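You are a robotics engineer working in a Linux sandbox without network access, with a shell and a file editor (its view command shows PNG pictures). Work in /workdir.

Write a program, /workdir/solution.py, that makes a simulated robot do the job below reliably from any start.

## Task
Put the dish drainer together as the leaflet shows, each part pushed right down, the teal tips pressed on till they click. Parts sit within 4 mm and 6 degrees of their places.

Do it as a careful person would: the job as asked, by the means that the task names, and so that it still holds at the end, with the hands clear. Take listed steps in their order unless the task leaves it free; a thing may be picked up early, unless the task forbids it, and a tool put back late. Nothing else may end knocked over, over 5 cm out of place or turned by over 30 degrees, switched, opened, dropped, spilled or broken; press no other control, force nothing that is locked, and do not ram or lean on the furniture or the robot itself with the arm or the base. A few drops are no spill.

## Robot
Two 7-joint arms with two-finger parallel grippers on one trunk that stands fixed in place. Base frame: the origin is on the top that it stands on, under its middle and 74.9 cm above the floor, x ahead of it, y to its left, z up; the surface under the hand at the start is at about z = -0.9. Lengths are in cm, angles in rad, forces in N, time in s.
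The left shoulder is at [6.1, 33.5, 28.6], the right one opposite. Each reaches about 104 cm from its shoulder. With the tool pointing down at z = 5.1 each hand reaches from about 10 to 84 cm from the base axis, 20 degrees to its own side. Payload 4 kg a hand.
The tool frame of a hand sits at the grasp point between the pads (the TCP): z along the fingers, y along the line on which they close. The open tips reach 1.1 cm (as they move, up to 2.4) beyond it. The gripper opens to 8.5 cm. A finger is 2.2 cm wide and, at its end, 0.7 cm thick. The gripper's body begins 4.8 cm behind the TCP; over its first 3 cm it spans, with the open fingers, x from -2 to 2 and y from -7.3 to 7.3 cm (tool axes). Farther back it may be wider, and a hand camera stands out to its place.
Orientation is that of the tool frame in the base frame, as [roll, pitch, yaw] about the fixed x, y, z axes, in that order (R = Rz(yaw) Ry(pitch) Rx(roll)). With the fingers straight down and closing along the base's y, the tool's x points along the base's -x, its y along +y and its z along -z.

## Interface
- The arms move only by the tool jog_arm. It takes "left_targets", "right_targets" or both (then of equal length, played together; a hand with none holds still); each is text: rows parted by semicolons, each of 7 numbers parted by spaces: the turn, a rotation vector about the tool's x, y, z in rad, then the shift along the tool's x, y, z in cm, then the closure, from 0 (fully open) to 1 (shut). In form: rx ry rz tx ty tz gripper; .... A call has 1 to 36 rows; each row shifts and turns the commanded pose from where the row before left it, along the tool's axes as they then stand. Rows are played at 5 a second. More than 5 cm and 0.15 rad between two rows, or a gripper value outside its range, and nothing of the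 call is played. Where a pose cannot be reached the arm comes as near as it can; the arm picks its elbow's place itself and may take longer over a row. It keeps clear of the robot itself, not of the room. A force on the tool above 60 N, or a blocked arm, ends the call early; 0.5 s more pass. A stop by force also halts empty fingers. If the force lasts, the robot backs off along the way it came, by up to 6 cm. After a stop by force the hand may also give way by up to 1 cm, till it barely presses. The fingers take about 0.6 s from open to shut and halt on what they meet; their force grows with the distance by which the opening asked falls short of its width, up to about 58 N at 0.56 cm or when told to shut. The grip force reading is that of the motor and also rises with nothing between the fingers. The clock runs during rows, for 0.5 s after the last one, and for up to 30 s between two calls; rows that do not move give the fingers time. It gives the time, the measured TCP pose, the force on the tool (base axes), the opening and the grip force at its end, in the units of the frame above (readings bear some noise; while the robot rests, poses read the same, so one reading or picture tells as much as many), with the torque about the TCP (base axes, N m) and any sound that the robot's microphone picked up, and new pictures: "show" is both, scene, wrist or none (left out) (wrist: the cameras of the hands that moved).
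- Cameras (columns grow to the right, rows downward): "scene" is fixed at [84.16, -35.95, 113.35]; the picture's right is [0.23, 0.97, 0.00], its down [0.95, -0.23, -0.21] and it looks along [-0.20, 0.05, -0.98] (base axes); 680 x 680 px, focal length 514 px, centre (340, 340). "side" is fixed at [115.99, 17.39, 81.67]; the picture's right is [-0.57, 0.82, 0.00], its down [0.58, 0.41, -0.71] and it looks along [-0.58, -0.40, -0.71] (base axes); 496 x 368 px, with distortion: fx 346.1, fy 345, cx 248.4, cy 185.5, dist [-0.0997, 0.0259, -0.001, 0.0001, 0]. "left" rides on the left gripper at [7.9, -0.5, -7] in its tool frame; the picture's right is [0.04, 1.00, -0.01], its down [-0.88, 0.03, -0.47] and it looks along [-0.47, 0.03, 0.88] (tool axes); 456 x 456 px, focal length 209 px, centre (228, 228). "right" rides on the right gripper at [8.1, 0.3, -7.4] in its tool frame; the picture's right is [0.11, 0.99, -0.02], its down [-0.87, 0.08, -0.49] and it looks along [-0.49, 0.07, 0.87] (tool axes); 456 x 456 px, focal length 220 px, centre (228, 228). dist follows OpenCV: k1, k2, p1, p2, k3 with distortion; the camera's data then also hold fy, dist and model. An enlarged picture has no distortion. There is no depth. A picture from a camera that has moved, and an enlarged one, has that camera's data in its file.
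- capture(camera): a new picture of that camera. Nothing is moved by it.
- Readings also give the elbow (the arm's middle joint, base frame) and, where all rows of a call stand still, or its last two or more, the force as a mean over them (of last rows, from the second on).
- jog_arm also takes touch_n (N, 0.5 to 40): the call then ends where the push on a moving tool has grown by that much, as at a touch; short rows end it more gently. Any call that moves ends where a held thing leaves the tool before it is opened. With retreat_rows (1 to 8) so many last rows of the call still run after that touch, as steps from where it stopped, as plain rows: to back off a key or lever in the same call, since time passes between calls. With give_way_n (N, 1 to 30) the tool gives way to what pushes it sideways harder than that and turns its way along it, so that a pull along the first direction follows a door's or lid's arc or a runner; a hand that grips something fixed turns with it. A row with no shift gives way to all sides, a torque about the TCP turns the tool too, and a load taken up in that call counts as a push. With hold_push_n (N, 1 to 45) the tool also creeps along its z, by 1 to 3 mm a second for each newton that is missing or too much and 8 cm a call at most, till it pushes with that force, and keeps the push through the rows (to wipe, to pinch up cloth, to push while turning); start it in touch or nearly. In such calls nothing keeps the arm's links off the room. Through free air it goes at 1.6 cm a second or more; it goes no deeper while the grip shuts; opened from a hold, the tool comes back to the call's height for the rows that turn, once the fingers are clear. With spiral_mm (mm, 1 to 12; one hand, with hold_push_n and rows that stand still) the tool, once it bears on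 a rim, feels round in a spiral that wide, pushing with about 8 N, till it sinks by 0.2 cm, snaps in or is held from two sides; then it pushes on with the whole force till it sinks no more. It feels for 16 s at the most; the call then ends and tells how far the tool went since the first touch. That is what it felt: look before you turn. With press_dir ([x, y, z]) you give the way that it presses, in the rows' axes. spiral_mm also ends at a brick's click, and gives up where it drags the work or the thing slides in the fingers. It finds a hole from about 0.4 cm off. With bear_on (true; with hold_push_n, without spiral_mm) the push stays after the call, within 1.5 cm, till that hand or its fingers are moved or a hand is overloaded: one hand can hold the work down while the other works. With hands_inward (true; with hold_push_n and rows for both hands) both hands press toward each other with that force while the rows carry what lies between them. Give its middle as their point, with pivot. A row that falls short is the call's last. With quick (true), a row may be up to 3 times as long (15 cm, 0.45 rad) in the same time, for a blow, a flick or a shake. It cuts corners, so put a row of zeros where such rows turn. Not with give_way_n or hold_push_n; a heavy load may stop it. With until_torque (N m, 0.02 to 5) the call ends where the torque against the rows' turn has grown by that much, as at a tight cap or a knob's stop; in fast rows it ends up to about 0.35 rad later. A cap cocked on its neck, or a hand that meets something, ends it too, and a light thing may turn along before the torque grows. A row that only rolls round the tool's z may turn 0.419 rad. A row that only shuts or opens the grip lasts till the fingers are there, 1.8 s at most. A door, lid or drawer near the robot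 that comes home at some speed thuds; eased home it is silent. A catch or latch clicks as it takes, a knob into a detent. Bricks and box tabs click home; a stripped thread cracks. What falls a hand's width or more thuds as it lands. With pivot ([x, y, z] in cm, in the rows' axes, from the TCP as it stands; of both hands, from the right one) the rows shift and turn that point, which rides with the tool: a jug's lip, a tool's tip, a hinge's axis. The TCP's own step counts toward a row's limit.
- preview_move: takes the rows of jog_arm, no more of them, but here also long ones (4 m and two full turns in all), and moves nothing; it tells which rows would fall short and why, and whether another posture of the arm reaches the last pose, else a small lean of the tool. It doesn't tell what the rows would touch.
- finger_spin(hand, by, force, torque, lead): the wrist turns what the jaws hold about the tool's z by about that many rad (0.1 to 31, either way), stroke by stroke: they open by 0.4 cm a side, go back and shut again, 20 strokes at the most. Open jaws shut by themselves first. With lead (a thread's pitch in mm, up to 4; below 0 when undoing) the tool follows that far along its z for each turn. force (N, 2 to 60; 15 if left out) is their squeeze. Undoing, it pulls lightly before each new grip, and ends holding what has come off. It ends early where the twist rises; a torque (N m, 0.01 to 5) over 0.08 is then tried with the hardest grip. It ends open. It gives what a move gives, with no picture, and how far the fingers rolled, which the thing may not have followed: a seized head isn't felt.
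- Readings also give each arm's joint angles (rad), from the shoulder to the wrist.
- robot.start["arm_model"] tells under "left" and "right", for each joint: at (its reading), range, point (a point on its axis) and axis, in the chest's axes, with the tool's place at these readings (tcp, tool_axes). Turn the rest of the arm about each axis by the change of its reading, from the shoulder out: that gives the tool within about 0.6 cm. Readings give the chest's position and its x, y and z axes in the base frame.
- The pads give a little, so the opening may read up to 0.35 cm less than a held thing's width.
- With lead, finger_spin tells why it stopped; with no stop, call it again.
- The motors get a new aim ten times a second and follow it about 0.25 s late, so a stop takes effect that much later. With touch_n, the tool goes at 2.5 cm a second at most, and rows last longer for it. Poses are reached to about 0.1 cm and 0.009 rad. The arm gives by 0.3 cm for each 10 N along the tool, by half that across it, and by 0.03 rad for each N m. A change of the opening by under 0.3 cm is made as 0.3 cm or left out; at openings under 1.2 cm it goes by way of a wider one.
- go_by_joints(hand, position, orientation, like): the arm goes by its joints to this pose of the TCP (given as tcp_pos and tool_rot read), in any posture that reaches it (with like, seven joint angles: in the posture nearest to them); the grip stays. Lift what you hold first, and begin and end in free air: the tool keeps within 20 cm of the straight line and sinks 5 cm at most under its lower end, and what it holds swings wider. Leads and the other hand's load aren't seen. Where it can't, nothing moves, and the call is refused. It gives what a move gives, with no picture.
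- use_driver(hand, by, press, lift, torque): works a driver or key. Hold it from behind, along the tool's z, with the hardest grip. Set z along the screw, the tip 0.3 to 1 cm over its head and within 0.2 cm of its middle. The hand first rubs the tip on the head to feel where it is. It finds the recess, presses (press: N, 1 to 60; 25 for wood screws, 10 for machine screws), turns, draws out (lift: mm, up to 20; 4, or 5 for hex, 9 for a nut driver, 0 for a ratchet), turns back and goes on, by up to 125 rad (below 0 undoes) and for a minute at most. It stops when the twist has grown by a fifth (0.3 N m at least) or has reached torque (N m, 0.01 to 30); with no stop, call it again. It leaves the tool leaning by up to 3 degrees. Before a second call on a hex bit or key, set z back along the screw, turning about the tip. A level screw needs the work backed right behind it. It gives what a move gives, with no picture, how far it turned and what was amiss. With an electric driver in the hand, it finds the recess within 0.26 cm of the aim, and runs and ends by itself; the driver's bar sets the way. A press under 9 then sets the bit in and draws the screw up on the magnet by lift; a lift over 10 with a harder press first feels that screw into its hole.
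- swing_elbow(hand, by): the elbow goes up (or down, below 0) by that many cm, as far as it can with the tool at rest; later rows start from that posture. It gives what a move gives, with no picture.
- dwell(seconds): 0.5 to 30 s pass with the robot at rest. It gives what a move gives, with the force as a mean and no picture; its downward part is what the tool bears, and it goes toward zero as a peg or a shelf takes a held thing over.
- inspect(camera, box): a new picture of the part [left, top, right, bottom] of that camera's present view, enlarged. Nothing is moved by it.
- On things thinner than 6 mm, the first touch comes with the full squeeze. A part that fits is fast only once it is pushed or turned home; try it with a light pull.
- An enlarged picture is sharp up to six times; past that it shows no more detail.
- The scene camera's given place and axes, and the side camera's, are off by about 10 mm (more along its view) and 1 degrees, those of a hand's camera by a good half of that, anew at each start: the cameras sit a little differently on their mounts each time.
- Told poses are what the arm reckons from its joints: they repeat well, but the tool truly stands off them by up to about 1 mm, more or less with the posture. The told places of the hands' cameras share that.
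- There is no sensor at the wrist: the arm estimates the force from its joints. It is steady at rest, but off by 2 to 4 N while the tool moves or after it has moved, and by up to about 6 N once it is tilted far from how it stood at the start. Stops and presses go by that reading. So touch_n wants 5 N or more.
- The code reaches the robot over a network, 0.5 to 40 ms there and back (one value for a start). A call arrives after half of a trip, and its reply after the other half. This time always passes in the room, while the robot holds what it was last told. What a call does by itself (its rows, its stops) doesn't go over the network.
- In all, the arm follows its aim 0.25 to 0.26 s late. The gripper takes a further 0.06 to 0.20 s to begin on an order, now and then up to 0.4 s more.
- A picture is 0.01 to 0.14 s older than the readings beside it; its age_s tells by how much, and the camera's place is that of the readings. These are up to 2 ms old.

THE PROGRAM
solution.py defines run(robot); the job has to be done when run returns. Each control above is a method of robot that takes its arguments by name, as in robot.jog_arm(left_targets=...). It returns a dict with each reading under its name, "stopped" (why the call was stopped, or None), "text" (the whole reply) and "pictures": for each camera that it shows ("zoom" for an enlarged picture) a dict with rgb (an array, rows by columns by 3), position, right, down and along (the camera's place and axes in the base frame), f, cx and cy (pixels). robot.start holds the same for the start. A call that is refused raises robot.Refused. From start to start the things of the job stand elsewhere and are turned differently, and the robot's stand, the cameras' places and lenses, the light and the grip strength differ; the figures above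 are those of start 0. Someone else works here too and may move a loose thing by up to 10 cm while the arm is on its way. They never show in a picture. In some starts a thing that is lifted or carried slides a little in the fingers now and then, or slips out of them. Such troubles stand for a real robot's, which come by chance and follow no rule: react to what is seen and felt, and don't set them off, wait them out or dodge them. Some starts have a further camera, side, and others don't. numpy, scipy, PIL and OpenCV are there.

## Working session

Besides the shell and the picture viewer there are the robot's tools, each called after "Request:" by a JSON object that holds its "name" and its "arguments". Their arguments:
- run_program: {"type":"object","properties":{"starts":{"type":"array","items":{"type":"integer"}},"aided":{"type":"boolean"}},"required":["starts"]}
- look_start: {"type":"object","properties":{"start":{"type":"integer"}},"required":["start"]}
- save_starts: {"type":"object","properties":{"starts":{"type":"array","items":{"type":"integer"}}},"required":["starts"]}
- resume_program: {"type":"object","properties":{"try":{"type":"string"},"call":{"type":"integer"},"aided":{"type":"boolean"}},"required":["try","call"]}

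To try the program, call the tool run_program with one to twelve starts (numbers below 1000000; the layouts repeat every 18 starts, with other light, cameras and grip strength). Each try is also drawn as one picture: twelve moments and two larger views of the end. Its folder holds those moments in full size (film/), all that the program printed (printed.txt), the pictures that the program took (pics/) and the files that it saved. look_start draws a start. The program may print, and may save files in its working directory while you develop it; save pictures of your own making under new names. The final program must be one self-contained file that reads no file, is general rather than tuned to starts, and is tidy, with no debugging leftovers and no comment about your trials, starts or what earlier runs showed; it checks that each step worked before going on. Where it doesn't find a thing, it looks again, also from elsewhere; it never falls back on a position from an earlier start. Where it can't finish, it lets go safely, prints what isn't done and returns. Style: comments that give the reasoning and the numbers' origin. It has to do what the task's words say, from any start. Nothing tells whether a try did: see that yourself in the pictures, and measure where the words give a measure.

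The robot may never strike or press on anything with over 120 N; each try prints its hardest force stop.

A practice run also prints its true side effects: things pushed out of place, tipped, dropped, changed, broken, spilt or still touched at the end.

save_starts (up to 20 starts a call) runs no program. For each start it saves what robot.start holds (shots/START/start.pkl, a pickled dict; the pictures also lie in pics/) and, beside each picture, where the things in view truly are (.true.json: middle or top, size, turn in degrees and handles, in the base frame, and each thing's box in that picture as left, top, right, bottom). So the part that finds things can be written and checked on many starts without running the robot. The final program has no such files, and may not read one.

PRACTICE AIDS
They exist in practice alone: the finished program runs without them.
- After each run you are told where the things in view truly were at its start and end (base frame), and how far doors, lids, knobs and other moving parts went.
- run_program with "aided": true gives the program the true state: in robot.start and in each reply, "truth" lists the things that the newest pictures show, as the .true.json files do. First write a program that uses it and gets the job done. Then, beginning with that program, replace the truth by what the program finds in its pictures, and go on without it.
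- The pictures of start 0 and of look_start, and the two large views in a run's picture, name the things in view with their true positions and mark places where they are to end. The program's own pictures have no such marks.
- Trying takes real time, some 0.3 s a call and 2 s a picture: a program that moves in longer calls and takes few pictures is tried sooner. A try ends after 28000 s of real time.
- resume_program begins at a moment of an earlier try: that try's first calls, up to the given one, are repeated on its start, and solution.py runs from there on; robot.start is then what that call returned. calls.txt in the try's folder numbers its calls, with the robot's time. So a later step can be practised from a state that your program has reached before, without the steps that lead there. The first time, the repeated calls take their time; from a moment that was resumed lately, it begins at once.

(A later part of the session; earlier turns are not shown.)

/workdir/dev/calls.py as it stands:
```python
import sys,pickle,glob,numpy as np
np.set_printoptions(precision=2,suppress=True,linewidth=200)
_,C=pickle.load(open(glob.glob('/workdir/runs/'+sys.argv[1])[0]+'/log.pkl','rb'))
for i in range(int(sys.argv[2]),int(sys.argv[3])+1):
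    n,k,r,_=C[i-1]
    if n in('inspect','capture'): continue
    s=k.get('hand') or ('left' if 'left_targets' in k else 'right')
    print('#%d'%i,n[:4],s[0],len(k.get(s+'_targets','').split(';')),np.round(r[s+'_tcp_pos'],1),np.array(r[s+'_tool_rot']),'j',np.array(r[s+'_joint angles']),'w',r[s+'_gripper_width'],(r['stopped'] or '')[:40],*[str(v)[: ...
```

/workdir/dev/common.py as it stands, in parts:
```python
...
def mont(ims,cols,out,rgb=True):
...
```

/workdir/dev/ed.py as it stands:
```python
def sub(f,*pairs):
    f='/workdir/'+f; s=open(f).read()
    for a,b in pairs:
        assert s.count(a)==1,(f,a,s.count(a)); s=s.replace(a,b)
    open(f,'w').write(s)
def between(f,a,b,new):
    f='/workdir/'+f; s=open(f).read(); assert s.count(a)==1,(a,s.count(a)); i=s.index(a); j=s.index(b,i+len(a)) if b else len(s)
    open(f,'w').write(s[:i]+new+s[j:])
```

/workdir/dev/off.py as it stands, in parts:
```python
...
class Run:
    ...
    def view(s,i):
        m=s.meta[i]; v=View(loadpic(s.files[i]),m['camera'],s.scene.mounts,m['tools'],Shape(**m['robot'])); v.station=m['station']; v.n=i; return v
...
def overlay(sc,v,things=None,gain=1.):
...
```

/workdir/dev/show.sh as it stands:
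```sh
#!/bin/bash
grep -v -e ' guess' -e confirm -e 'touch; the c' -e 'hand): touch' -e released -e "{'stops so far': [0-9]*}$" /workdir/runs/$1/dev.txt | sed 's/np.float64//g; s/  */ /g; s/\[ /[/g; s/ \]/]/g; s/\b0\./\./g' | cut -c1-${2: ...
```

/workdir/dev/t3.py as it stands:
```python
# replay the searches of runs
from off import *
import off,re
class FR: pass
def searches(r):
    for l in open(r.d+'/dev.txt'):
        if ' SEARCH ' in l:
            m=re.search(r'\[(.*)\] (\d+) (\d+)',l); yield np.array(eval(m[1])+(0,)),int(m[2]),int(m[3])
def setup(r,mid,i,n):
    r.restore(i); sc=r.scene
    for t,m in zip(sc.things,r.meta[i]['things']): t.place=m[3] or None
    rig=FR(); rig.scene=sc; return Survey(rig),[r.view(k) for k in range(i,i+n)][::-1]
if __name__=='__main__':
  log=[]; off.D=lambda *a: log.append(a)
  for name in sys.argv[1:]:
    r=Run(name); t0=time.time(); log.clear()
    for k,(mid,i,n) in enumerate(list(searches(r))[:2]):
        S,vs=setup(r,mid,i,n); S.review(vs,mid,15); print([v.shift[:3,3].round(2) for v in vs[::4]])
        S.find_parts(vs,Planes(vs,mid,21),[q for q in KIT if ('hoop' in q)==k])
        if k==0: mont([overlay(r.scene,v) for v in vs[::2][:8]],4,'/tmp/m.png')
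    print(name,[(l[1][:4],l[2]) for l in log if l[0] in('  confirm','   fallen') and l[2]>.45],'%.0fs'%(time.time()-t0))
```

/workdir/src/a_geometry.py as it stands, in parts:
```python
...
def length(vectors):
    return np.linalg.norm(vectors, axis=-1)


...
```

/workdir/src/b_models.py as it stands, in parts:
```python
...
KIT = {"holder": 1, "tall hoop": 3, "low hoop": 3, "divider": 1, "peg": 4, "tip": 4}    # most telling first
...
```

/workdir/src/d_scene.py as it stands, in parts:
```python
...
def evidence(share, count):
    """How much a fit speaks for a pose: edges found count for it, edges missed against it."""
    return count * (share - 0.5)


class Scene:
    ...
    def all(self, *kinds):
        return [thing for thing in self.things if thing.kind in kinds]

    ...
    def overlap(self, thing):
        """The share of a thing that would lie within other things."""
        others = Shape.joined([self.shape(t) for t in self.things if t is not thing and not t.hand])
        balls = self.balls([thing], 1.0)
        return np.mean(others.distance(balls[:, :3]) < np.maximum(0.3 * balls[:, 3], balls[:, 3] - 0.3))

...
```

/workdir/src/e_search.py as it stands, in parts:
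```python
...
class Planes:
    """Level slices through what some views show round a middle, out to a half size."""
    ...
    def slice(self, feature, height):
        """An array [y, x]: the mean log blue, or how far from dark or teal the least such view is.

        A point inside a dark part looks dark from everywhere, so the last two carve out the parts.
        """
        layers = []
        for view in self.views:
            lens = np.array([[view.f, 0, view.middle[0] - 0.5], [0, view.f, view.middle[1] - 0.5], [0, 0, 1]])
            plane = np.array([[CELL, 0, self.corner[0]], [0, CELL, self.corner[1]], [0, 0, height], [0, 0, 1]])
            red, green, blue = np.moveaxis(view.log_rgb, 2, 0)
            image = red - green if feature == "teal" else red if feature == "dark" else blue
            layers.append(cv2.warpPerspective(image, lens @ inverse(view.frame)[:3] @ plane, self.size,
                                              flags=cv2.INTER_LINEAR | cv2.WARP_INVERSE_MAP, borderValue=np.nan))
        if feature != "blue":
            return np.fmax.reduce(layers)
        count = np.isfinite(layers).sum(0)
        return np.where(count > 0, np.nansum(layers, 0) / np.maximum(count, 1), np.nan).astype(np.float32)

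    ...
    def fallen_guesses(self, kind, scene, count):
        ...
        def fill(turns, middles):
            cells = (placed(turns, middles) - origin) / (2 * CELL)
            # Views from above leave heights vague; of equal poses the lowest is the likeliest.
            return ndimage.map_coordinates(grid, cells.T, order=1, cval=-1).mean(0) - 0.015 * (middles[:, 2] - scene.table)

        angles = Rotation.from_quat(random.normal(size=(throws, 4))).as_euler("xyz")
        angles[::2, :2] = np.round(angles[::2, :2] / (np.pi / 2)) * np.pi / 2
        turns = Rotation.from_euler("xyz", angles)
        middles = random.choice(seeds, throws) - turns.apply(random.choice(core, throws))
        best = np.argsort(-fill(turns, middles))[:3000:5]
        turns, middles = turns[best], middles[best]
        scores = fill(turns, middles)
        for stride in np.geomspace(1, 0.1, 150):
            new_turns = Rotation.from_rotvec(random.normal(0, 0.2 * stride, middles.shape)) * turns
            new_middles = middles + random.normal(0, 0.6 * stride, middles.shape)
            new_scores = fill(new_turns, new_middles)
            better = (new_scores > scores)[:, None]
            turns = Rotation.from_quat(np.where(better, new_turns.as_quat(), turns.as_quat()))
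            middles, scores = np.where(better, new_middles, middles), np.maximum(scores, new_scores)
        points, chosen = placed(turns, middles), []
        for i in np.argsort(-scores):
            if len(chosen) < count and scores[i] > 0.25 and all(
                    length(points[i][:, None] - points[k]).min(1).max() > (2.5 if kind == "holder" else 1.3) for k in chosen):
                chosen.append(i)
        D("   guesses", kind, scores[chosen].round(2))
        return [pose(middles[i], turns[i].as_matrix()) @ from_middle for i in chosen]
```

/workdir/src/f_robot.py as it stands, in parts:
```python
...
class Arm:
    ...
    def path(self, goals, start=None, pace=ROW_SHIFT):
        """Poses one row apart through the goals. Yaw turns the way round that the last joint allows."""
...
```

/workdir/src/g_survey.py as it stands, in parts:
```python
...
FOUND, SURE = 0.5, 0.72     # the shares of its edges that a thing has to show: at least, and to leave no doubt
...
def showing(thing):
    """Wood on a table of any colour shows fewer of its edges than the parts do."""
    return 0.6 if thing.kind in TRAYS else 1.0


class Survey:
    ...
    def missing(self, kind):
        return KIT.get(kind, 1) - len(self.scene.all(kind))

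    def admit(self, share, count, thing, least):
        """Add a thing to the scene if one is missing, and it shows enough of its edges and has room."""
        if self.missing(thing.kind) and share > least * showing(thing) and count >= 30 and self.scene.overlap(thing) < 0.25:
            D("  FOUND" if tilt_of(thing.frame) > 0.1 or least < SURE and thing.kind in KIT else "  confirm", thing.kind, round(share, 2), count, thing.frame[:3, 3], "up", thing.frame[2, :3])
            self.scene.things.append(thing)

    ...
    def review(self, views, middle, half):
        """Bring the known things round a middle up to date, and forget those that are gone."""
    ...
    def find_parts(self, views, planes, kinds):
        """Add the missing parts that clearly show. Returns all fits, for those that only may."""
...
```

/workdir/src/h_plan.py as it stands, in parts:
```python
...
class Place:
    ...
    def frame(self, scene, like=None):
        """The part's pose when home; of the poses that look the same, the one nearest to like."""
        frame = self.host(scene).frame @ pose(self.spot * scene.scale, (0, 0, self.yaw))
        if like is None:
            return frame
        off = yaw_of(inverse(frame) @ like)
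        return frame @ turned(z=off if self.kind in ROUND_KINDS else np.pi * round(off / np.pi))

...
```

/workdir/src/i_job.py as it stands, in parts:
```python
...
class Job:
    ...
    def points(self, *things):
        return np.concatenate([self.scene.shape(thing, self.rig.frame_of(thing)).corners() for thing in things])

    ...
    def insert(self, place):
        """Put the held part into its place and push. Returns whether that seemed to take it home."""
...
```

```bash
cd /workdir && grep -E "SEARCH|FOUND|TRUTH|DROPPED|gone|LOST|TROUBLE|RELAY" runs/015_start9/dev.txt | cut -c1-230 | head -90
```

```text
 117.9 #96 SEARCH [54.382, 32.929] 50 20
 140.0 #122 SEARCH [49.235, -25.268] 70 20
 394.8 #338 TROUBLE practice drop
 394.8 #338   DROPPED at [48.16 26.63 20.  ]
 412.8 #364 SEARCH [48.179, 26.629] 169 20
 412.8 #364   gone? peg 0.11 503 [44.064 28.783  0.087]
 412.8 #364   gone? tip 0.17 304 [47.42  32.971  0.08 ]
 412.8 #364   gone? tip 0.22 260 [53.007 29.12   0.073]
 412.8 #364   FOUND peg 0.96 453 [48.41  20.602  0.104] up [-0.  1. -0.]
 412.8 #365   TRUTH [('black peg', [44.0, 19.5, 0.2], 90, 106.0)]
 446.4 #377 TROUBLE the left arm stopped in row 4 (left hand): the held thing left the tool; the commanded pose is now the measured one
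 446.7 #378 TROUBLE the left arm stopped in row 1 (left hand): the held thing left the tool; the commanded pose is now the measured one
 446.7 #378   DROPPED at [49.83 33.1  20.12]
 464.9 #404 SEARCH [49.846, 33.069] 191 20
 464.9 #405   TRUTH [('black peg', [44.0, 19.5, 0.2], 90, 106.0)]
 532.3 #452 TROUBLE the left arm stopped in row 1 (left hand): the held thing left the tool; the commanded pose is now the measured one
 532.3 #452   DROPPED at [61.65 37.71 14.23]
 552.1 #479 SEARCH [61.679, 37.699] 226 20
 552.1 #480   TRUTH [('black peg', [44.0, 19.5, 0.2], 90, 106.0)]
 638.2 #541 TROUBLE practice drop
 638.2 #541   DROPPED at [53.05 13.49 20.75]
 655.8 #567 SEARCH [53.056, 13.472] 261 20
 682.7 #592 SEARCH [48.069, 2.692] 281 20
 709.5 #617 SEARCH [54.31, 32.922] 301 20
 734.5 #642 SEARCH [79.056, 13.472] 321 20
 734.5 #642   FOUND peg 0.85 33 [60.027 27.337  7.594] up [-0.     0.323 -0.946]
 734.5 #643   TRUTH [('black peg', [52.7, 25.9, 1.3], 100, 165.0), ('black peg', [44.0, 19.5, 0.2], 90, 106.0)]
 800.9 #692 TROUBLE practice drop
 800.9 #692   DROPPED at [58.49 18.42 20.68]
 820.9 #718 SEARCH [58.468, 18.472] 356 20
 820.9 #718   gone? peg 0.26 432 [60.027 27.337  7.594]
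 820.9 #718   FOUND peg 0.98 458 [59.092 24.693  0.526] up [ 0.  1. -0.]
 820.9 #718   FOUND peg 0.94 414 [51.722 21.481  1.999] up [ 0.     0.984 -0.18 ]
 820.9 #719   TRUTH [('black peg', [60.7, 29.0, 0.7], 90, 159.0), ('black peg', [52.7, 25.9, 1.3], 100, 165.0), ('black peg', [44.0, 19.5, 0.2], 90, 106.0)]
 889.8 #757 TROUBLE the peg is no longer where it was
 907.4 #783 SEARCH [60.783, 28.964] 389 20
 907.4 #784   TRUTH [('black peg', [60.0, 29.0, 0.7], 90, -39.0), ('black peg', [44.0, 19.5, 0.2], 90, 106.0)]
 914.0 #786   RELAY True
 914.0 #786   RELAY True
 942.5 #802 TROUBLE practice drop
 942.5 #802   DROPPED at [42.16 33.83 14.98]
 955.6 #827 SEARCH [40.15, 29.845] 412 20
 955.6 #827   FOUND peg 0.96 406 [30.617 41.469  0.131] up [-0.  1.  0.]
 955.6 #828   TRUTH [('black peg', [60.0, 29.0, 0.7], 90, -39.0), ('black peg', [28.1, 37.6, 0.2], 90, -33.0)]
 982.3 #835 TROUBLE the hand met something on its way down to the peg
1006.8 #863 SEARCH [28.126, 37.61] 433 20
1006.8 #864   TRUTH [('black peg', [60.0, 29.0, 0.7], 90, -39.0), ('black peg', [28.1, 37.6, 0.2], 90, -33.0)]
1024.7 #870   RELAY False
1039.1 #873   RELAY True
1094.2 #919 SEARCH [31.436, 50.698] 458 20
1094.2 #920   TRUTH [('black peg', [60.0, 29.0, 0.7], 90, -39.0), ('black peg', [35.9, 50.7, 0.2], 90, 90.0)]
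1168.4 #962   RELAY False
1168.4 #962 TROUBLE no peg was found that can be taken
1195.7 #988 SEARCH [57.202, 25.175] 492 20
1195.7 #989   TRUTH [('black peg', [60.0, 29.0, 0.7], 90, -39.0)]
1219.8 #994   RELAY False
1219.8 #994 TROUBLE no peg was found that can be taken
1248.2 #1020 SEARCH [57.199, 25.254] 514 20
1248.2 #1021   TRUTH [('black peg', [60.0, 29.0, 0.7], 90, -39.0)]
1248.2 #1021 TROUBLE skipped
1248.2 #1021 TROUBLE skipped
1248.2 #1021 TROUBLE skipped
1248.2 #1021 TROUBLE skipped
1248.2 #1021 TROUBLE skipped
1248.2 #1021 TROUBLE skipped
1248.2 #1021 TROUBLE skipped
1248.2 #1021 TROUBLE skipped
1281.7 #1037 TROUBLE practice drop
1281.7 #1037   DROPPED at [48.51 28.68 15.02]
1299.7 #1063 SEARCH [48.445, 28.665] 536 20
1327.7 #1088 SEARCH [47.965, 2.628] 556 20
1360.0 #1113 SEARCH [74.445, 28.665] 576 20
1386.7 #1138 SEARCH [61.445, 51.182] 596 20
1386.7 #1138   FOUND tip 0.73 33 [47.768 27.864  0.854] up [-0.  1.  0.]
1386.7 #1139   TRUTH [('black peg', [60.0, 29.0, 0.7], 90, -39.0)]
1468.5 #1189 TROUBLE practice drop
1468.5 #1189   DROPPED at [54.34  3.89 15.32]
1488.1 #1215 SEARCH [55.25, 4.403] 631 20
1488.1 #1215   FOUND tip 0.82 262 [64.831 16.982  0.368] up [ 0.  1. -0.]
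1488.1 #1216   TRUTH [('black peg', [60.1, 28.9, 0.7], 90, -39.0), ('teal tip', [64.1, 17.7, 0.4], 90, -135.0)]
1566.3 #1256 TROUBLE a tip near the tip has been moved
1587.9 #1282 SEARCH [60.044, 31.179] 664 20
1587.9 #1282   gone? tip 0.5 191 [47.768 27.864  0.854]
1615.6 #1307 SEARCH [48.045, 2.697] 684 20
1650.2 #1332 SEARCH [86.044, 31.179] 704 20
1668.7 #1357 SEARCH [73.044, 53.695] 724 20
1688.3 #1382 SEARCH [47.044, 53.695] 744 20
1707.3 #1407 SEARCH [34.044, 31.179] 764 20
1707.3 #1407   FOUND tip 0.86 256 [47.835 28.704  1.44 ] up [-0.     0.674 -0.739]
1707.3 #1408   TRUTH [('black peg', [60.1, 28.9, 0.7], 90, -39.0)]
```

```bash
cd /workdir && cat dev/see.py dev/common.py dev/sum.py dev/ev.sh | head -70
```

```text
import sys; sys.path.insert(0,'/workdir/dev')
from off import *
r=Run(sys.argv[1]); ims=[]
for v in r.views(int(sys.argv[2]),int(sys.argv[3]))[:8]:
    r.restore(v.n); ims.append(overlay(r.scene,v,None,1.2))
mont(ims,4,'/tmp/m.png')
import json,pickle,numpy as np,glob,os,cv2
def starts(): return sorted(int(x) for x in os.listdir('/workdir/shots'))
def load(i): return pickle.load(open(f'/workdir/shots/{i}/start.pkl','rb'))
def truth(i):
    th={}
    for f in glob.glob(f'/workdir/shots/{i}/pics/*.true.json'):
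        for t in json.load(open(f))['things']:
            th[(t['name'],tuple(t['centre']))]=t
    return list(th.values())
def loadpic(f):
    f=f.replace('.png','')
    p=json.load(open(f+'.json'))
    for k in ('position','right','down','along','dist'):
        if k in p: p[k]=np.array(p[k],float)
    p['rgb']=cv2.imread(f+'.png')[:,:,::-1].copy()
    return p
def mont(ims,cols,out,rgb=True):
    h=max(i.shape[0] for i in ims); w=max(i.shape[1] for i in ims)
    L=[]
    for i in ims:
        if i.ndim==2: i=np.dstack([i]*3)
        c=np.zeros((h,w,3),np.uint8); c[:i.shape[0],:i.shape[1]]=i; L.append(c)
    while len(L)%cols: L.append(np.zeros_like(L[0]))
    m=np.vstack([np.hstack(L[i:i+cols]) for i in range(0,len(L),cols)])
    cv2.imwrite(out,m[:,:,::-1] if rgb else m)
import sys,re,glob
for d in sorted(sum([glob.glob('/workdir/runs/'+a) for a in sys.argv[1:]],[])):
    odd=[];cur='-';pre=[];si=[];C=[];F={};n=0
    for l in open(d+'/dev.txt'):
        w=l.split()
        if len(w)<3: continue
        if w[2]=='===' and w[3]=='PLAN': cur=w[4];n+=1
        elif w[2]=='pre-grasp': pre.append((float(w[3]),cur))
        elif w[2]=='sight': si.append((float(re.findall(r' ([\d.]+)/\d+',l)[-1]),cur))
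        elif w[2]=='push': F[cur]=max(F.get(cur,0),int(w[3]))
        elif w[2]=='CHECK':
            v=[float(x) for x in re.findall(r'\[(.*?)\]',l)[0].split()]; C.append((float(w[3]),(v[0]**2+v[1]**2)**.5,v[2],float(re.findall(r'tilt ([\d.]+)',l)[0])))
        elif w[2] in('TROUBLE','SLID','DROPPED','BASE','RETRY','gone?','RELAY','FINAL','FOUND','DOUBTFUL','===','LOST','FAILED') or w[2]=='>' and 'touch' not in l.split('}',1)[1] and 'snap' not in l: odd.append(re.sub(r'(\.\d\d)\d+',r'\1',re.sub(r'\s+',' ',l.replace('np.float64','').replace('array','')))[:120]+'(%s)'%cur)
    C=C or [(0,0,0,0)]
    print(d.split('/')[-1],'plans',n,'pre',min(pre+[(9,)]),'sight',min(si+[(9,)]),'F',{k:f for k,f in F.items() if f>20},
      'check>=%.2f lat<=%.2f z %.2f..%.2f tilt<=%.3f'%(min(c[0] for c in C),max(c[1] for c in C),min(c[2] for c in C),max(c[2] for c in C),max(c[3] for c in C)),'|',l.strip()[:23])
    for o in odd[:int(__import__('os').environ.get('N',14))]: print('   ',o)
#!/bin/bash
# events of a run from time $2 to $3, without the routine lines
bash /workdir/dev/show.sh $1 400 | awk -v a=${2:-0} -v b=${3:-1e9} '$1>=a && $1<=b' | grep -v -e ' lock ' -e ' CAL' -e ' push ' -e ' sight ' -e 'pre-grasp \(1\|\.[6-9]\)' -e '> jog_arm.* touch' -e 'CHECK \(1\|\.[6-9]\)' -e ' fallen ' -e 'missing {}' -e 'practice drop' -e thud -e go_by -e SWING | sed -E 's/(\.[0-9][0-9])[0-9]+/\1/g; s/([0-9][0-9]\.[0-9])[0-9]/\1/g; s/black |teal //g' | cut -c1-${W:-130}
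```

```bash
cd /workdir/dev && cat > t12.py <<'EOF'
# replay single searches: RUN first_view [first_view ...]
from t3 import *
r=Run(sys.argv[1])
for mid,i,n in searches(r):
    if str(i) in sys.argv[2:]:
        t0=time.time(); print('---',i,mid)
        S,vs=setup(r,mid,i,n); S.review(vs,mid,15)
        fits=S.find_parts(vs,Planes(vs,mid,21),KIT); print('%.0fs'%(time.time()-t0))
        mont([overlay(r.scene,v,None,1.2) for v in vs[:8]],4,'/tmp/m.png')
EOF
python3 t12.py 015_start9 301 | cut -c1-150
```

```text
--- 301 [54.31  32.922  0.   ]
   guesses peg [0.85 0.85 0.84 0.84 0.84 0.84 0.83 0.83]
   fallen peg 0.39 64 [72.572 52.934  5.175] up [ 0.     0.491 -0.871] overlap 0.00 gap 1.57
   fallen peg 0.37 73 [72.624 52.069  5.182] up [ 0.     0.565 -0.825] overlap 0.00 gap 1.77
   fallen peg 0.3 103 [71.884 52.175  6.484] up [-0.     0.574  0.819] overlap 0.00 gap 3.06
   fallen peg 0.37 165 [72.212 49.685  6.21 ] up [0.    0.945 0.328] overlap 0.00 gap 4.75
   fallen peg 0.26 93 [72.824 51.044  5.82 ] up [ 0.     0.721 -0.692] overlap 0.00 gap 2.97
   fallen peg 0.27 106 [72.077 50.959  6.285] up [-0.     0.577  0.817] overlap 0.00 gap 2.87
   fallen peg 0.27 124 [71.869 50.709  6.689] up [-0.     0.493 -0.87 ] overlap 0.00 gap 3.09
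   fallen peg 0.25 143 [71.706 50.307  7.023] up [ 0.     0.5   -0.866] overlap 0.00 gap 3.44
8s
```

View /tmp/m.png

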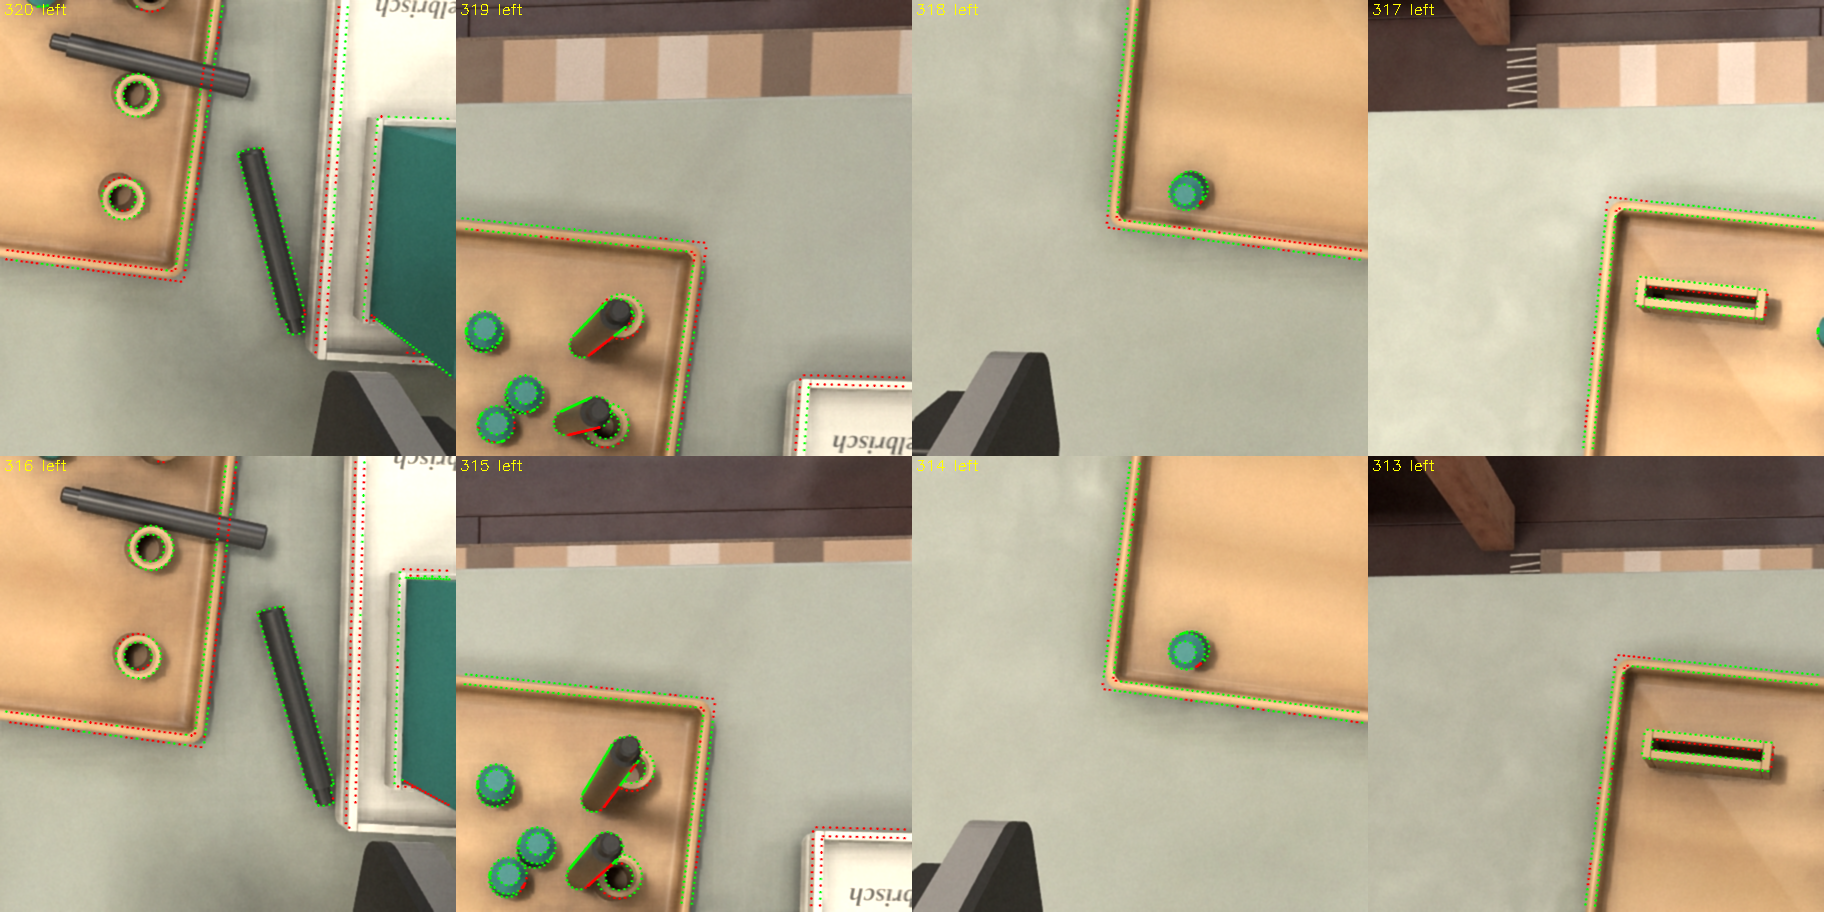

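```bash
cd /workdir/dev && cat > /tmp/e.py <<'EOF'
import sys; sys.path.insert(0,'/workdir/dev')
from ed import *
sub('src/e_search.py',
('''        A point inside a dark part looks dark from everywhere, so the last two carve out the parts.
        """
        layers = []
''','''        A point inside a dark part looks dark from everywhere, so the last two carve out the parts
        wherever most of the camera stations see them.
        """
        layers, seen = [], collections.defaultdict(bool)
'''),
('''borderValue=np.nan))
        if feature != "blue":
            return np.fmax.reduce(layers)
''','''borderValue=np.nan))
            seen[view.station] |= np.isfinite(layers[-1])
        if feature != "blue":
            return np.where(2 * sum(seen.values()) > len(seen), np.fmax.reduce(layers), np.float32("nan"))
'''),
('''        best = np.argsort(-fill(turns, middles))[:3000:5]
''','''        # The best of each 4 cm square, or one large stain would draw them all.
        order = np.argsort(-fill(turns, middles))[:throws // 10]
        squares = middles[order, :2] // 4 @ [1, 1000]
        best = np.concatenate([order[squares == square][:150:3] for square in np.unique(squares)])
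'''),
('''            if len(chosen) < count and scores[i] > 0.25 and all(
                    length(points[i][:, None] - points[k]).min(1).max() > (2.5 if kind == "holder" else 1.3) for k in chosen):
                chosen.append(i)
''','''            rivals = [k for k in chosen if length((middles[k] - middles[i])[:2]) < 4]
            if len(chosen) < count and len(rivals) < count / 2 and scores[i] > 0.25 and all(
                    length(points[i][:, None] - points[k]).min(1).max() > (2.5 if kind == "holder" else 1.3) for k in rivals):
                chosen.append(i)
'''))
sub('src/g_survey.py',
('''        if self.missing(thing.kind) and share > least * showing(thing) and count >= 30 and self.scene.overlap(thing) < 0.25:
''','''        enough = 80 if thing.kind == "tip" else 150     # a third of what five stations show of a free one
        if self.missing(thing.kind) and share > least * showing(thing) and count >= enough and self.scene.overlap(thing) < 0.25:
'''))
EOF
python3 /tmp/e.py
cat > t13.py <<'EOF'
# replay all searches with something missing
from t3 import *
log=[]; off.D=lambda *a: log.append(a)
for name in sys.argv[1:]:
  r=Run(name)
  for k,(mid,i,n) in enumerate(searches(r)):
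    if k<2: continue
    t0=time.time(); log.clear()
    S,vs=setup(r,mid,i,n); S.review(vs,mid,15)
    miss={k:S.missing(k) for k in KIT if S.missing(k)}
    if not miss: continue
    fits=S.find_parts(vs,Planes(vs,mid,21),KIT)
    rest=sorted([f for f in fits if S.missing(f[2].kind)],key=lambda f:-evidence(*f[:2]))[:1]
    print(name,i,mid[:2].round(0),miss,[(l[1],l[2],l[3],l[4].round(0).tolist()) for l in log if l[0] in('  FOUND','  confirm')],'REST',[(round(f[0],2),f[1],f[2].frame[:3,3].round(0).tolist()) for f in rest],'%.0fs'%(time.time()-t0),flush=True)
EOF
export OMP_NUM_THREADS=1 OPENBLAS_NUM_THREADS=1
(python3 t13.py 015_start9 > /tmp/a.txt &  python3 t13.py 015_start7 > /tmp/b.txt; wait); cut -c1-200 /tmp/a.txt /tmp/b.txt
```

```text
015_start9 169 [48. 27.] {'holder': 1, 'peg': 1, 'tip': 2} [('holder', 0.94, 1907, [50.0, 33.0, 0.0]), ('tip', 1.0, 189, [46.0, 40.0, 0.0]), ('tip', 0.99, 219, [58.0, 29.0, 0.0]), ('peg', 0.96, 453, [
015_start9 191 [50. 33.] {'holder': 1} [('holder', 0.98, 1794, [52.0, 34.0, 0.0])] REST [] 5s
015_start9 226 [62. 38.] {'divider': 1} [('divider', 0.84, 559, [62.0, 38.0, 0.0])] REST [] 4s
015_start9 261 [53. 13.] {'peg': 1} [('peg', 0.95, 395, [52.0, 22.0, 2.0])] REST [] 13s
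015_start9 281 [48.  3.] {'peg': 1} [] REST [(0.79, 172, [61.0, 22.0, -0.0])] 10s
015_start9 301 [54. 33.] {'peg': 1} [('peg', 0.99, 453, [52.0, 21.0, 2.0])] REST [] 9s
015_start9 321 [79. 13.] {'peg': 1} [] REST [(0.28, 114, [99.0, -7.0, 3.0])] 4s
015_start9 356 [58. 18.] {'peg': 2} [('peg', 0.98, 458, [59.0, 25.0, 1.0]), ('peg', 0.95, 418, [52.0, 21.0, 2.0])] REST [] 11s
015_start9 412 [40. 30.] {'peg': 1} [('peg', 0.96, 406, [31.0, 41.0, 0.0])] REST [] 9s
015_start9 536 [48. 29.] {'tip': 1} [] REST [(0.66, 267, [48.0, 29.0, 1.0])] 16s
015_start9 556 [48.  3.] {'tip': 1} [] REST [(0.6, 155, [27.0, -1.0, 3.0])] 16s
015_start9 576 [74. 29.] {'tip': 1} [] REST [(1.0, 214, [60.0, 31.0, 0.0])] 7s
015_start9 596 [61. 51.] {'tip': 1} [] REST [(0.99, 80, [56.0, 30.0, -0.0])] 8s
015_start9 631 [55.  4.] {'tip': 1} [('tip', 0.81, 262, [65.0, 17.0, 0.0])] REST [] 16s
015_start9 664 [60. 31.] {'tip': 1} [('tip', 0.81, 204, [48.0, 29.0, 1.0])] REST [] 14s
015_start9 684 [48.  3.] {'tip': 1} [] REST [(0.58, 124, [26.0, -0.0, 3.0])] 15s
015_start9 704 [86. 31.] {'tip': 1} [] REST [(0.22, 275, [80.0, 46.0, 0.0])] 1s
015_start9 724 [73. 54.] {'tip': 1} [] REST [(0.15, 114, [64.0, 74.0, 0.0])] 3s
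015_start9 744 [47. 54.] {'tip': 1} [] REST [(0.18, 178, [59.0, 74.0, 0.0])] 2s
015_start9 764 [34. 31.] {'tip': 1} [] REST [(0.67, 199, [47.0, 28.0, 0.0])] 12s
015_start9 786 [56.  7.] {'tip': 1} [('tip', 0.77, 192, [57.0, 19.0, 0.0])] REST [] 16s
015_start7 169 [41. -6.] {'holder': 1} [('holder', 0.75, 980, [41.0, 4.0, 3.0])] REST [] 26s
015_start7 202 [65. 10.] {'divider': 1} [('divider', 0.87, 596, [66.0, 11.0, 2.0])] REST [] 19s
015_start7 246 [59.  8.] {'divider': 1, 'peg': 1} [('peg', 0.97, 403, [55.0, 3.0, 0.0])] REST [(0.77, 453, [65.0, 9.0, 0.0])] 25s
015_start7 266 [ 40. -18.] {'divider': 1} [] REST [(0, 0, [38.0, -6.0, -0.0])] 20s
015_start7 286 [85.  8.] {'divider': 1} [] REST [(0.49, 467, [67.0, 13.0, -0.0])] 16s
015_start7 306 [72. 31.] {'divider': 1} [] REST [(0.37, 416, [61.0, 15.0, -0.0])] 15s
015_start7 326 [46. 31.] {'divider': 1} [] REST [(0.42, 605, [48.0, 14.0, -0.0])] 13s
015_start7 346 [33.  8.] {'divider': 1} [] REST [(0.53, 144, [37.0, -11.0, -0.0])] 16s
015_start7 366 [ 72. -14.] {'divider': 1} [] REST [(0.48, 323, [57.0, -2.0, -0.0])] 12s
015_start7 386 [ 47. -55.] {'divider': 1} [] REST [(0.51, 418, [57.0, -46.0, 2.0])] 16s
015_start7 408 [76. 26.] {'divider': 1} [('divider', 0.87, 484, [65.0, 10.0, 2.0])] REST [] 15s
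015_start7 559 [ 46. -28.] {'peg': 1} [('peg', 0.77, 488, [47.0, -25.0, -0.0])] REST [] 3s
015_start7 594 [ 54. -14.] {'peg': 1} [('peg', 0.8, 483, [57.0, -10.0, -0.0])] REST [] 6s
015_start7 629 [ 48. -10.] {'peg': 1, 'tip': 1} [('peg', 0.84, 411, [52.0, -1.0, 0.0])] REST [(0, 0, [63.0, 3.0, -0.0])] 23s
015_start7 649 [ 41. -18.] {'tip': 1} [] REST [(0.0, 0, [41.0, -8.0, -1.0])] 14s
015_start7 669 [58.  6.] {'tip': 1} [('tip', 0.88, 215, [60.0, 14.0, -0.0])] REST [] 3s
015_start7 704 [57. -3.] {'peg': 1} [('peg', 1.0, 374, [63.0, -24.0, -0.0])] REST [] 11s
015_start7 724 [ 40. -18.] {'peg': 1} [] REST [(0.8, 187, [55.0, -3.0, -0.0])] 10s
015_start7 745 [23. -1.] {'peg': 1} [] REST [(0.5, 410, [24.0, -22.0, 5.0])] 14s
015_start7 766 [36. 18.] {'peg': 1} [] REST [(0.42, 236, [47.0, 35.0, 7.0])] 6s
015_start7 786 [58.  6.] {'peg': 1} [] REST [(0.5, 131, [51.0, -6.0, -0.0])] 8s
015_start7 806 [ 41. -18.] {'peg': 1} [] REST [(0.79, 195, [54.0, -3.0, -0.0])] 10s
015_start7 827 [23.  0.] {'peg': 1} [] REST [(0.52, 348, [25.0, -21.0, -1.0])] 9s
015_start7 849 [ 35. -17.] {'peg': 1} [] REST [(0, 0, [40.0, -28.0, -0.0])] 10s
015_start7 869 [58.  6.] {'peg': 1} [] REST [(0.49, 136, [39.0, -4.0, -0.0])] 7s
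015_start7 889 [ 61. -17.] {'peg': 1} [('peg', 1.0, 454, [63.0, -24.0, 0.0])] REST [] 8s
015_start7 909 [48.  6.] {'peg': 1} [] REST [(0, 0, [44.0, -7.0, -0.0])] 11s
015_start7 929 [22.  6.] {'peg': 1} [] REST [(0, 0, [36.0, -6.0, -0.0])] 6s
015_start7 1056 [ 48. -19.] {'tip': 1} [('tip', 0.86, 247, [62.0, -15.0, 0.0])] REST [] 14s
015_start7 1076 [58.  6.] {'tip': 1} [('tip', 0.81, 145, [62.0, -15.0, 0.0])] REST [] 13s
015_start7 1096 [ 74. -19.] {'tip': 1} [('tip', 0.79, 190, [62.0, -15.0, 0.0])] REST [] 3s
015_start7 1131 [54. -8.] {'tip': 1} [('tip', 1.0, 346, [55.0, -6.0, -0.0])] REST [] 15s
015_start7 1165 [54. -1.] {'tip': 1} [('tip', 0.9, 170, [62.0, 10.0, 1.0])] REST [] 14s
015_start7 1185 [ 40. -18.] {'tip': 1} [] REST [(0.78, 67, [62.0, -15.0, 1.0])] 13s
015_start7 1205 [80. -1.] {'tip': 1} [('tip', 0.82, 185, [62.0, 10.0, 1.0])] REST [] 3s
```

```bash
cd /workdir/dev && python3 t12.py 015_start7 246 | cut -c1-150 | grep -v "fallen peg"; grep -E "TRUTH" ../runs/015_start7/dev.txt | sed -n 2,6p | cut -c1-220;  bash ev.sh 015_start7 420 700
```

```text
--- 246 [58.583  8.345  0.   ]
  gone? peg 0.23 453 [55.395  1.723 -0.057]
   guesses divider [0.78 0.77 0.76 0.76 0.69 0.69 0.68 0.67]
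   fallen divider 0.77 453 [60.095 10.327 -0.053] up [-0.097 -0.994 -0.049] overlap 0.65 gap -0.56
   fallen divider 0.7 487 [60.25  10.871  0.516] up [ 0.264 -0.955 -0.135] overlap 0.27 gap -0.58
   fallen divider 0.0 0 [60.175 10.679 -0.445] up [ 0.019  1.    -0.004] overlap 1.00 gap -0.66
   fallen divider 0.47 596 [60.048 10.132  1.22 ] up [-0.513  0.842 -0.166] overlap 0.06 gap -0.46
   fallen divider 0.4 341 [56.302 -0.346  1.26 ] up [0.997 0.074 0.004] overlap 0.15 gap -1.04
   fallen divider 0.39 345 [56.299 -0.378  1.276] up [-0.997 -0.083  0.009] overlap 0.11 gap -1.05
   fallen divider 0.37 345 [56.624 -1.427  0.851] up [-0.937 -0.343  0.063] overlap 0.14 gap -1.60
   fallen divider 0.4 440 [57.117 -1.316  1.395] up [0.986 0.118 0.118] overlap 0.08 gap -1.24
   guesses peg [0.83 0.8  0.74 0.74 0.71 0.7  0.68 0.68]
  FOUND peg 0.97 403 [55.235  3.249  0.445] up [-0.     0.99   0.138]
25s
 542.6 #433   TRUTH [('black divider', [61.2, 11.6, 1.1], 102, 78.0)]
 607.7 #471   TRUTH [('black divider', [61.2, 11.6, 1.1], 102, 78.0)]
 894.7 #692   TRUTH [('black peg', [56.7, -0.8, 1.0], 82, -140.0), ('black divider', [60.2, 10.9, 1.0], 101, 76.0)]
 944.5 #725   TRUTH [('black peg', [56.7, -0.8, 1.0], 82, -140.0), ('black divider', [60.2, 10.9, 1.0], 101, 76.0)]
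 991.2 #756   TRUTH [('black peg', [56.7, -0.8, 1.0], 82, -140.0), ('black divider', [60.2, 10.9, 1.0], 101, 76.0)]
 423.2 #364 SEARCH [41.2, -6.23] 169 20
 423.2 #364 FOUND holder .76 980 [41.3 3.77 2.78] up [-.98 -.19 .00]
 423.2 #365 TRUTH [('cutlery holder', [41.7, 7.7, 2.8], 90, -5.0)]
 423.2 #365 === PLAN 6 holder left cost 7.1 at [41.3 3.77 2.78] lean .95 .63 open 1.9 [. . 1.23]
 475.6 #376 gripped .48 of .26 [-.4, -1.1, 4.8] [-.04 -.00 .12]
 490.2 #381 swung .5 [.36 .44 -.41 1.83 -.41 .67 1.35] [.00 -.04 .08]
 491.1 #386 SLID ((.28), 464) -73.8 41.0
 503.5 #392 touch -.09 [.01 -.06 -.08] [-.1, .7, -.1]
 513.5 #403 === PLAN 7 divider left cost .4 at [65.6 10.2 -.05] lean .05 .00 open 2.0 [. . 1.03]
 520.3 #406 pre-grasp .29 182 [.08 -.02 .00] [. .00 .01]
 520.3 #406 TROUBLE the divider is no longer where it was
 542.6 #432 SEARCH [65.3, 10.2] 202 20
 542.6 #432 gone? divider .26 461 [65.7 10.2 -.04]
 542.6 #432 FOUND divider .87 596 [65.9 10.5 2.14] up [-.00 -.97 -.20]
 542.6 #433 TRUTH [('divider', [61.2, 11.6, 1.1], 102, 78.0)]
 542.6 #433 === PLAN 7 divider right cost 6.5 at [65.9 10.5 2.14] lean .99 .79 open 4.2 [-1.1 . 2.40]
 577.6 #438 pre-grasp .55 186 [.00 .03 .00] [-. -.00 .00]
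 582.8 #441 pre-grasp .49 187 [-.01 .02 .02] [-.00 -.00 .00]
 582.8 #441 TROUBLE the divider is no longer where it was
 607.7 #470 SEARCH [61.2, 11.5] 224 20
 607.7 #471 TRUTH [('divider', [61.2, 11.6, 1.1], 102, 78.0)]
 607.7 #471 === PLAN 7 divider right cost 9.6 at [65.9 10.5 2.17] lean 1.00 .79 open 4.2 [-1.1 . 2.40]
 624.8 #475 pre-grasp .56 186 [-.00 .09 .00] [-. -.00 .00]
 629.9 #478 pre-grasp .51 186 [-.00 .04 .02] [-.00 -.00 .00]
 635.5 #482 gripped 2.64 of 2.58 [-4.1, 2.3, 4.3] [-.23 .03 .16]
 642.1 #487 DROPPED at [53.6 9.41 14.7]
 662.3 #513 SEARCH [58.5, 8.34] 246 20
 662.3 #513 gone? peg .23 450 [55.3 1.72 -.05]
 662.3 #513 FOUND peg .97 403 [55.2 3.24 .44] up [. .99 .13]
```

View /tmp/m.png

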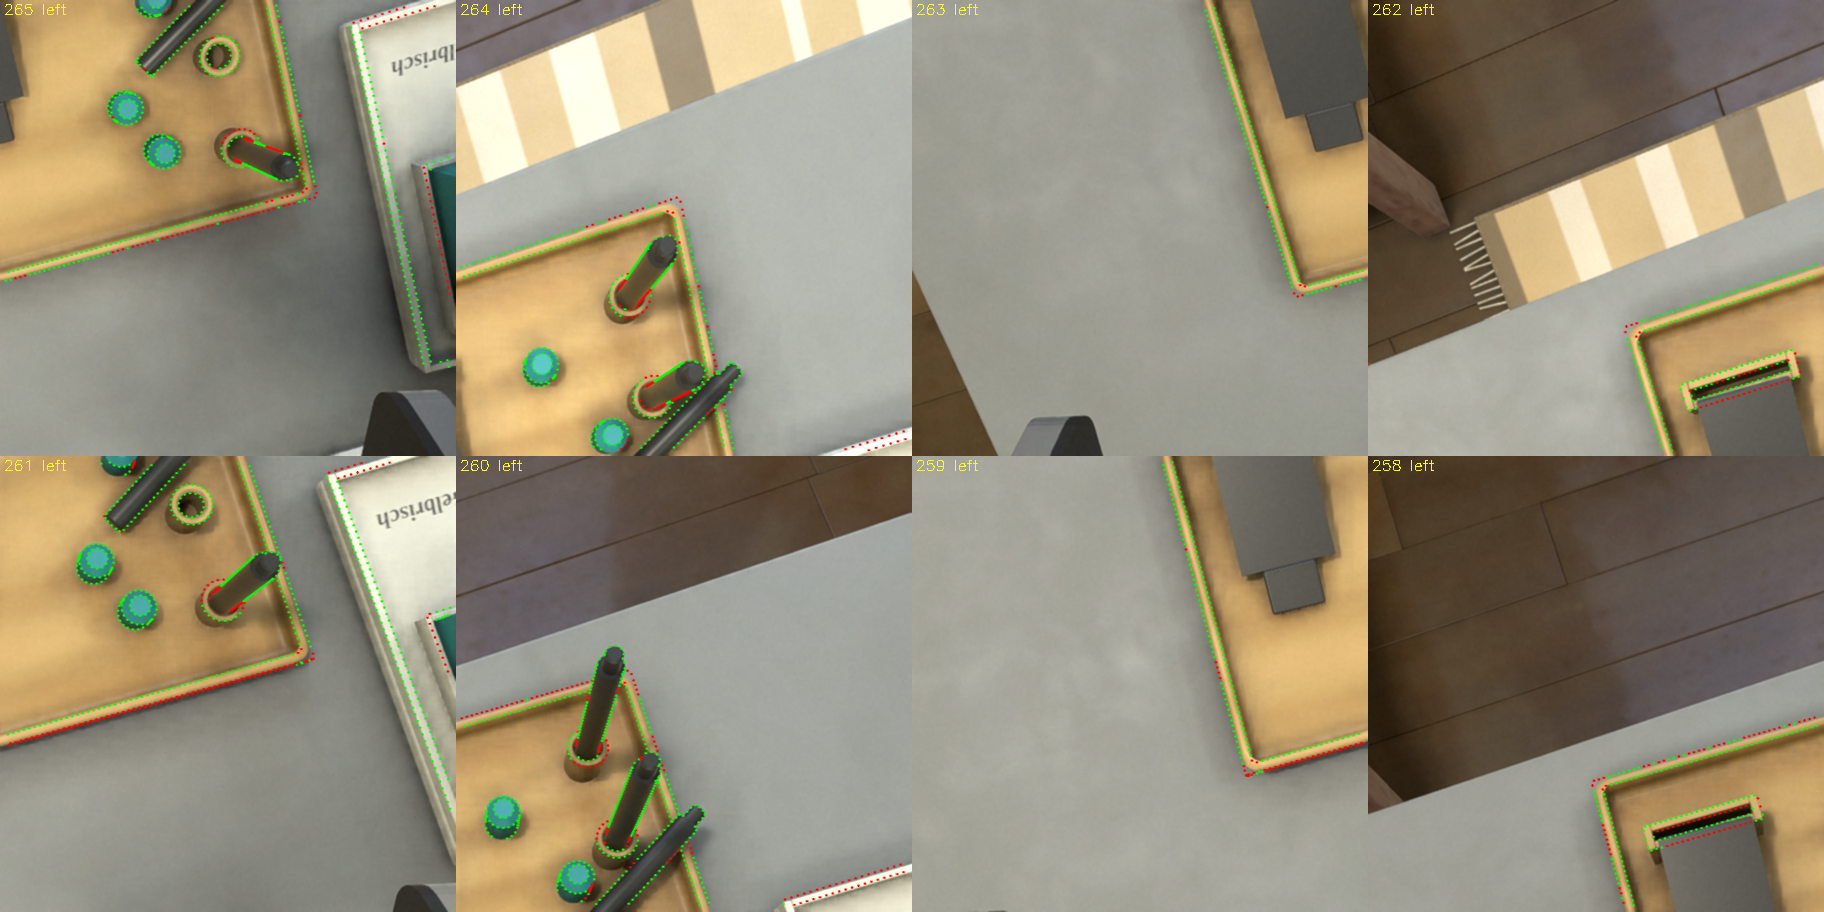

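```bash
cd /workdir/dev && cat > tr.py <<'EOF'
# changes of the truth over a run: RUN name
from off import *
r=Run(sys.argv[1]); last=None
for i,(name,k,rep,dt) in enumerate(r.calls):
    T=rep.get('truth') or []
    T=T['things'] if isinstance(T,dict) else T
    now=sorted((t['centre'],t['tilt'],t['yaw']) for t in T if sys.argv[2] in t['name'])
    if now:
        if now!=last: print(seen if last else '', '->', i+1,name,rep['t'],now)
        last=now; seen=(i+1,rep['t'])
EOF
python3 tr.py 015_start7 divider | head -8; python3 calls.py 015_start7 365 382 | cut -c1-200
```

```text
 -> 1 jog_arm 1.4 [([65.5, 10.4, 4.9], 4, 82.0)]
#366 jog_ r 16 [ 34.1 -59.   39.6] [ 3.14  0.   -0.75] j [-0.49  0.16  0.31  1.4  -0.04  1.59  0.05] w 8.52 
#367 jog_ r 10 [ 47.1 -25.1  32. ] [-3.11  0.36 -1.02] j [-0.03  0.37  0.03  1.42 -0.33  1.54 -0.93] w 8.52 
#368 jog_ l 19 [45.9 13.4 15.6] [2.82 0.91 1.23] j [-0.62  0.79 -0.7   2.03 -0.84  0.66 -0.58] w 8.52 
#370 jog_ l 3 [45.9 13.4 15.6] [2.82 0.92 1.22] j [-0.62  0.8  -0.7   2.02 -0.83  0.67 -0.58] w 1.84 
#371 jog_ l 16 [46.  13.3  7.9] [2.82 0.92 1.22] j [-0.61  1.01 -0.69  2.03 -0.85  0.52 -0.41] w 1.84 
#373 jog_ l 5 [45.9 13.3  5.6] [2.82 0.92 1.23] j [-0.62  1.08 -0.69  2.03 -0.86  0.46 -0.36] w 1.84 
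#374 jog_ l 5 [46.  11.5  4.4] [2.82 0.92 1.22] j [-0.59  1.13 -0.72  2.03 -0.89  0.4  -0.33] w 1.84 
#375 jog_ l 3 [46.  11.5  4.1] [2.82 0.92 1.23] j [-0.59  1.14 -0.72  2.03 -0.9   0.39 -0.32] w 1.84 
#376 jog_ l 2 [45.9 11.5  4.3] [2.84 0.93 1.24] j [-0.58  1.13 -0.7   2.02 -0.89  0.43 -0.35] w 0.48 
#377 jog_ l 4 [46.  11.5  6.6] [2.82 0.92 1.23] j [-0.59  1.06 -0.72  2.04 -0.9   0.44 -0.37] w 0.28 
#378 jog_ l 5 [45.9 11.5 16.7] [2.82 0.92 1.23] j [-0.58  0.76 -0.71  2.03 -0.88  0.65 -0.59] w 0.28 
#379 jog_ l 36 [35.7 -7.  20.2] [-3.14 -0.   -1.76] j [ 0.43  0.71 -0.9   1.46  0.57  1.24  0.38] w 0.28 
#380 jog_ l 4 [35.7 -7.  20.2] [ 3.14 -0.5  -1.77] j [-0.07  0.73 -1.18  1.81  0.45  0.68  0.58] w 0.28 
#381 swin l 1 [35.7 -7.  20.3] [-3.14 -0.5  -1.77] j [ 0.36  0.45 -0.41  1.83 -0.42  0.68  1.35] w 0.28 
#382 jog_ l 2 [35.8 -7.  19.9] [-3.14 -0.63 -1.77] j [ 0.15  0.51 -0.6   1.9  -0.53  0.57  1.53] w 0.28 Traceback (most recent call last):
  File "/workdir/dev/tr.py", line 10, in <module>
    last=now; seen=(i+1,rep['t'])
                        ~~~^^^^^
KeyError: 't'
```

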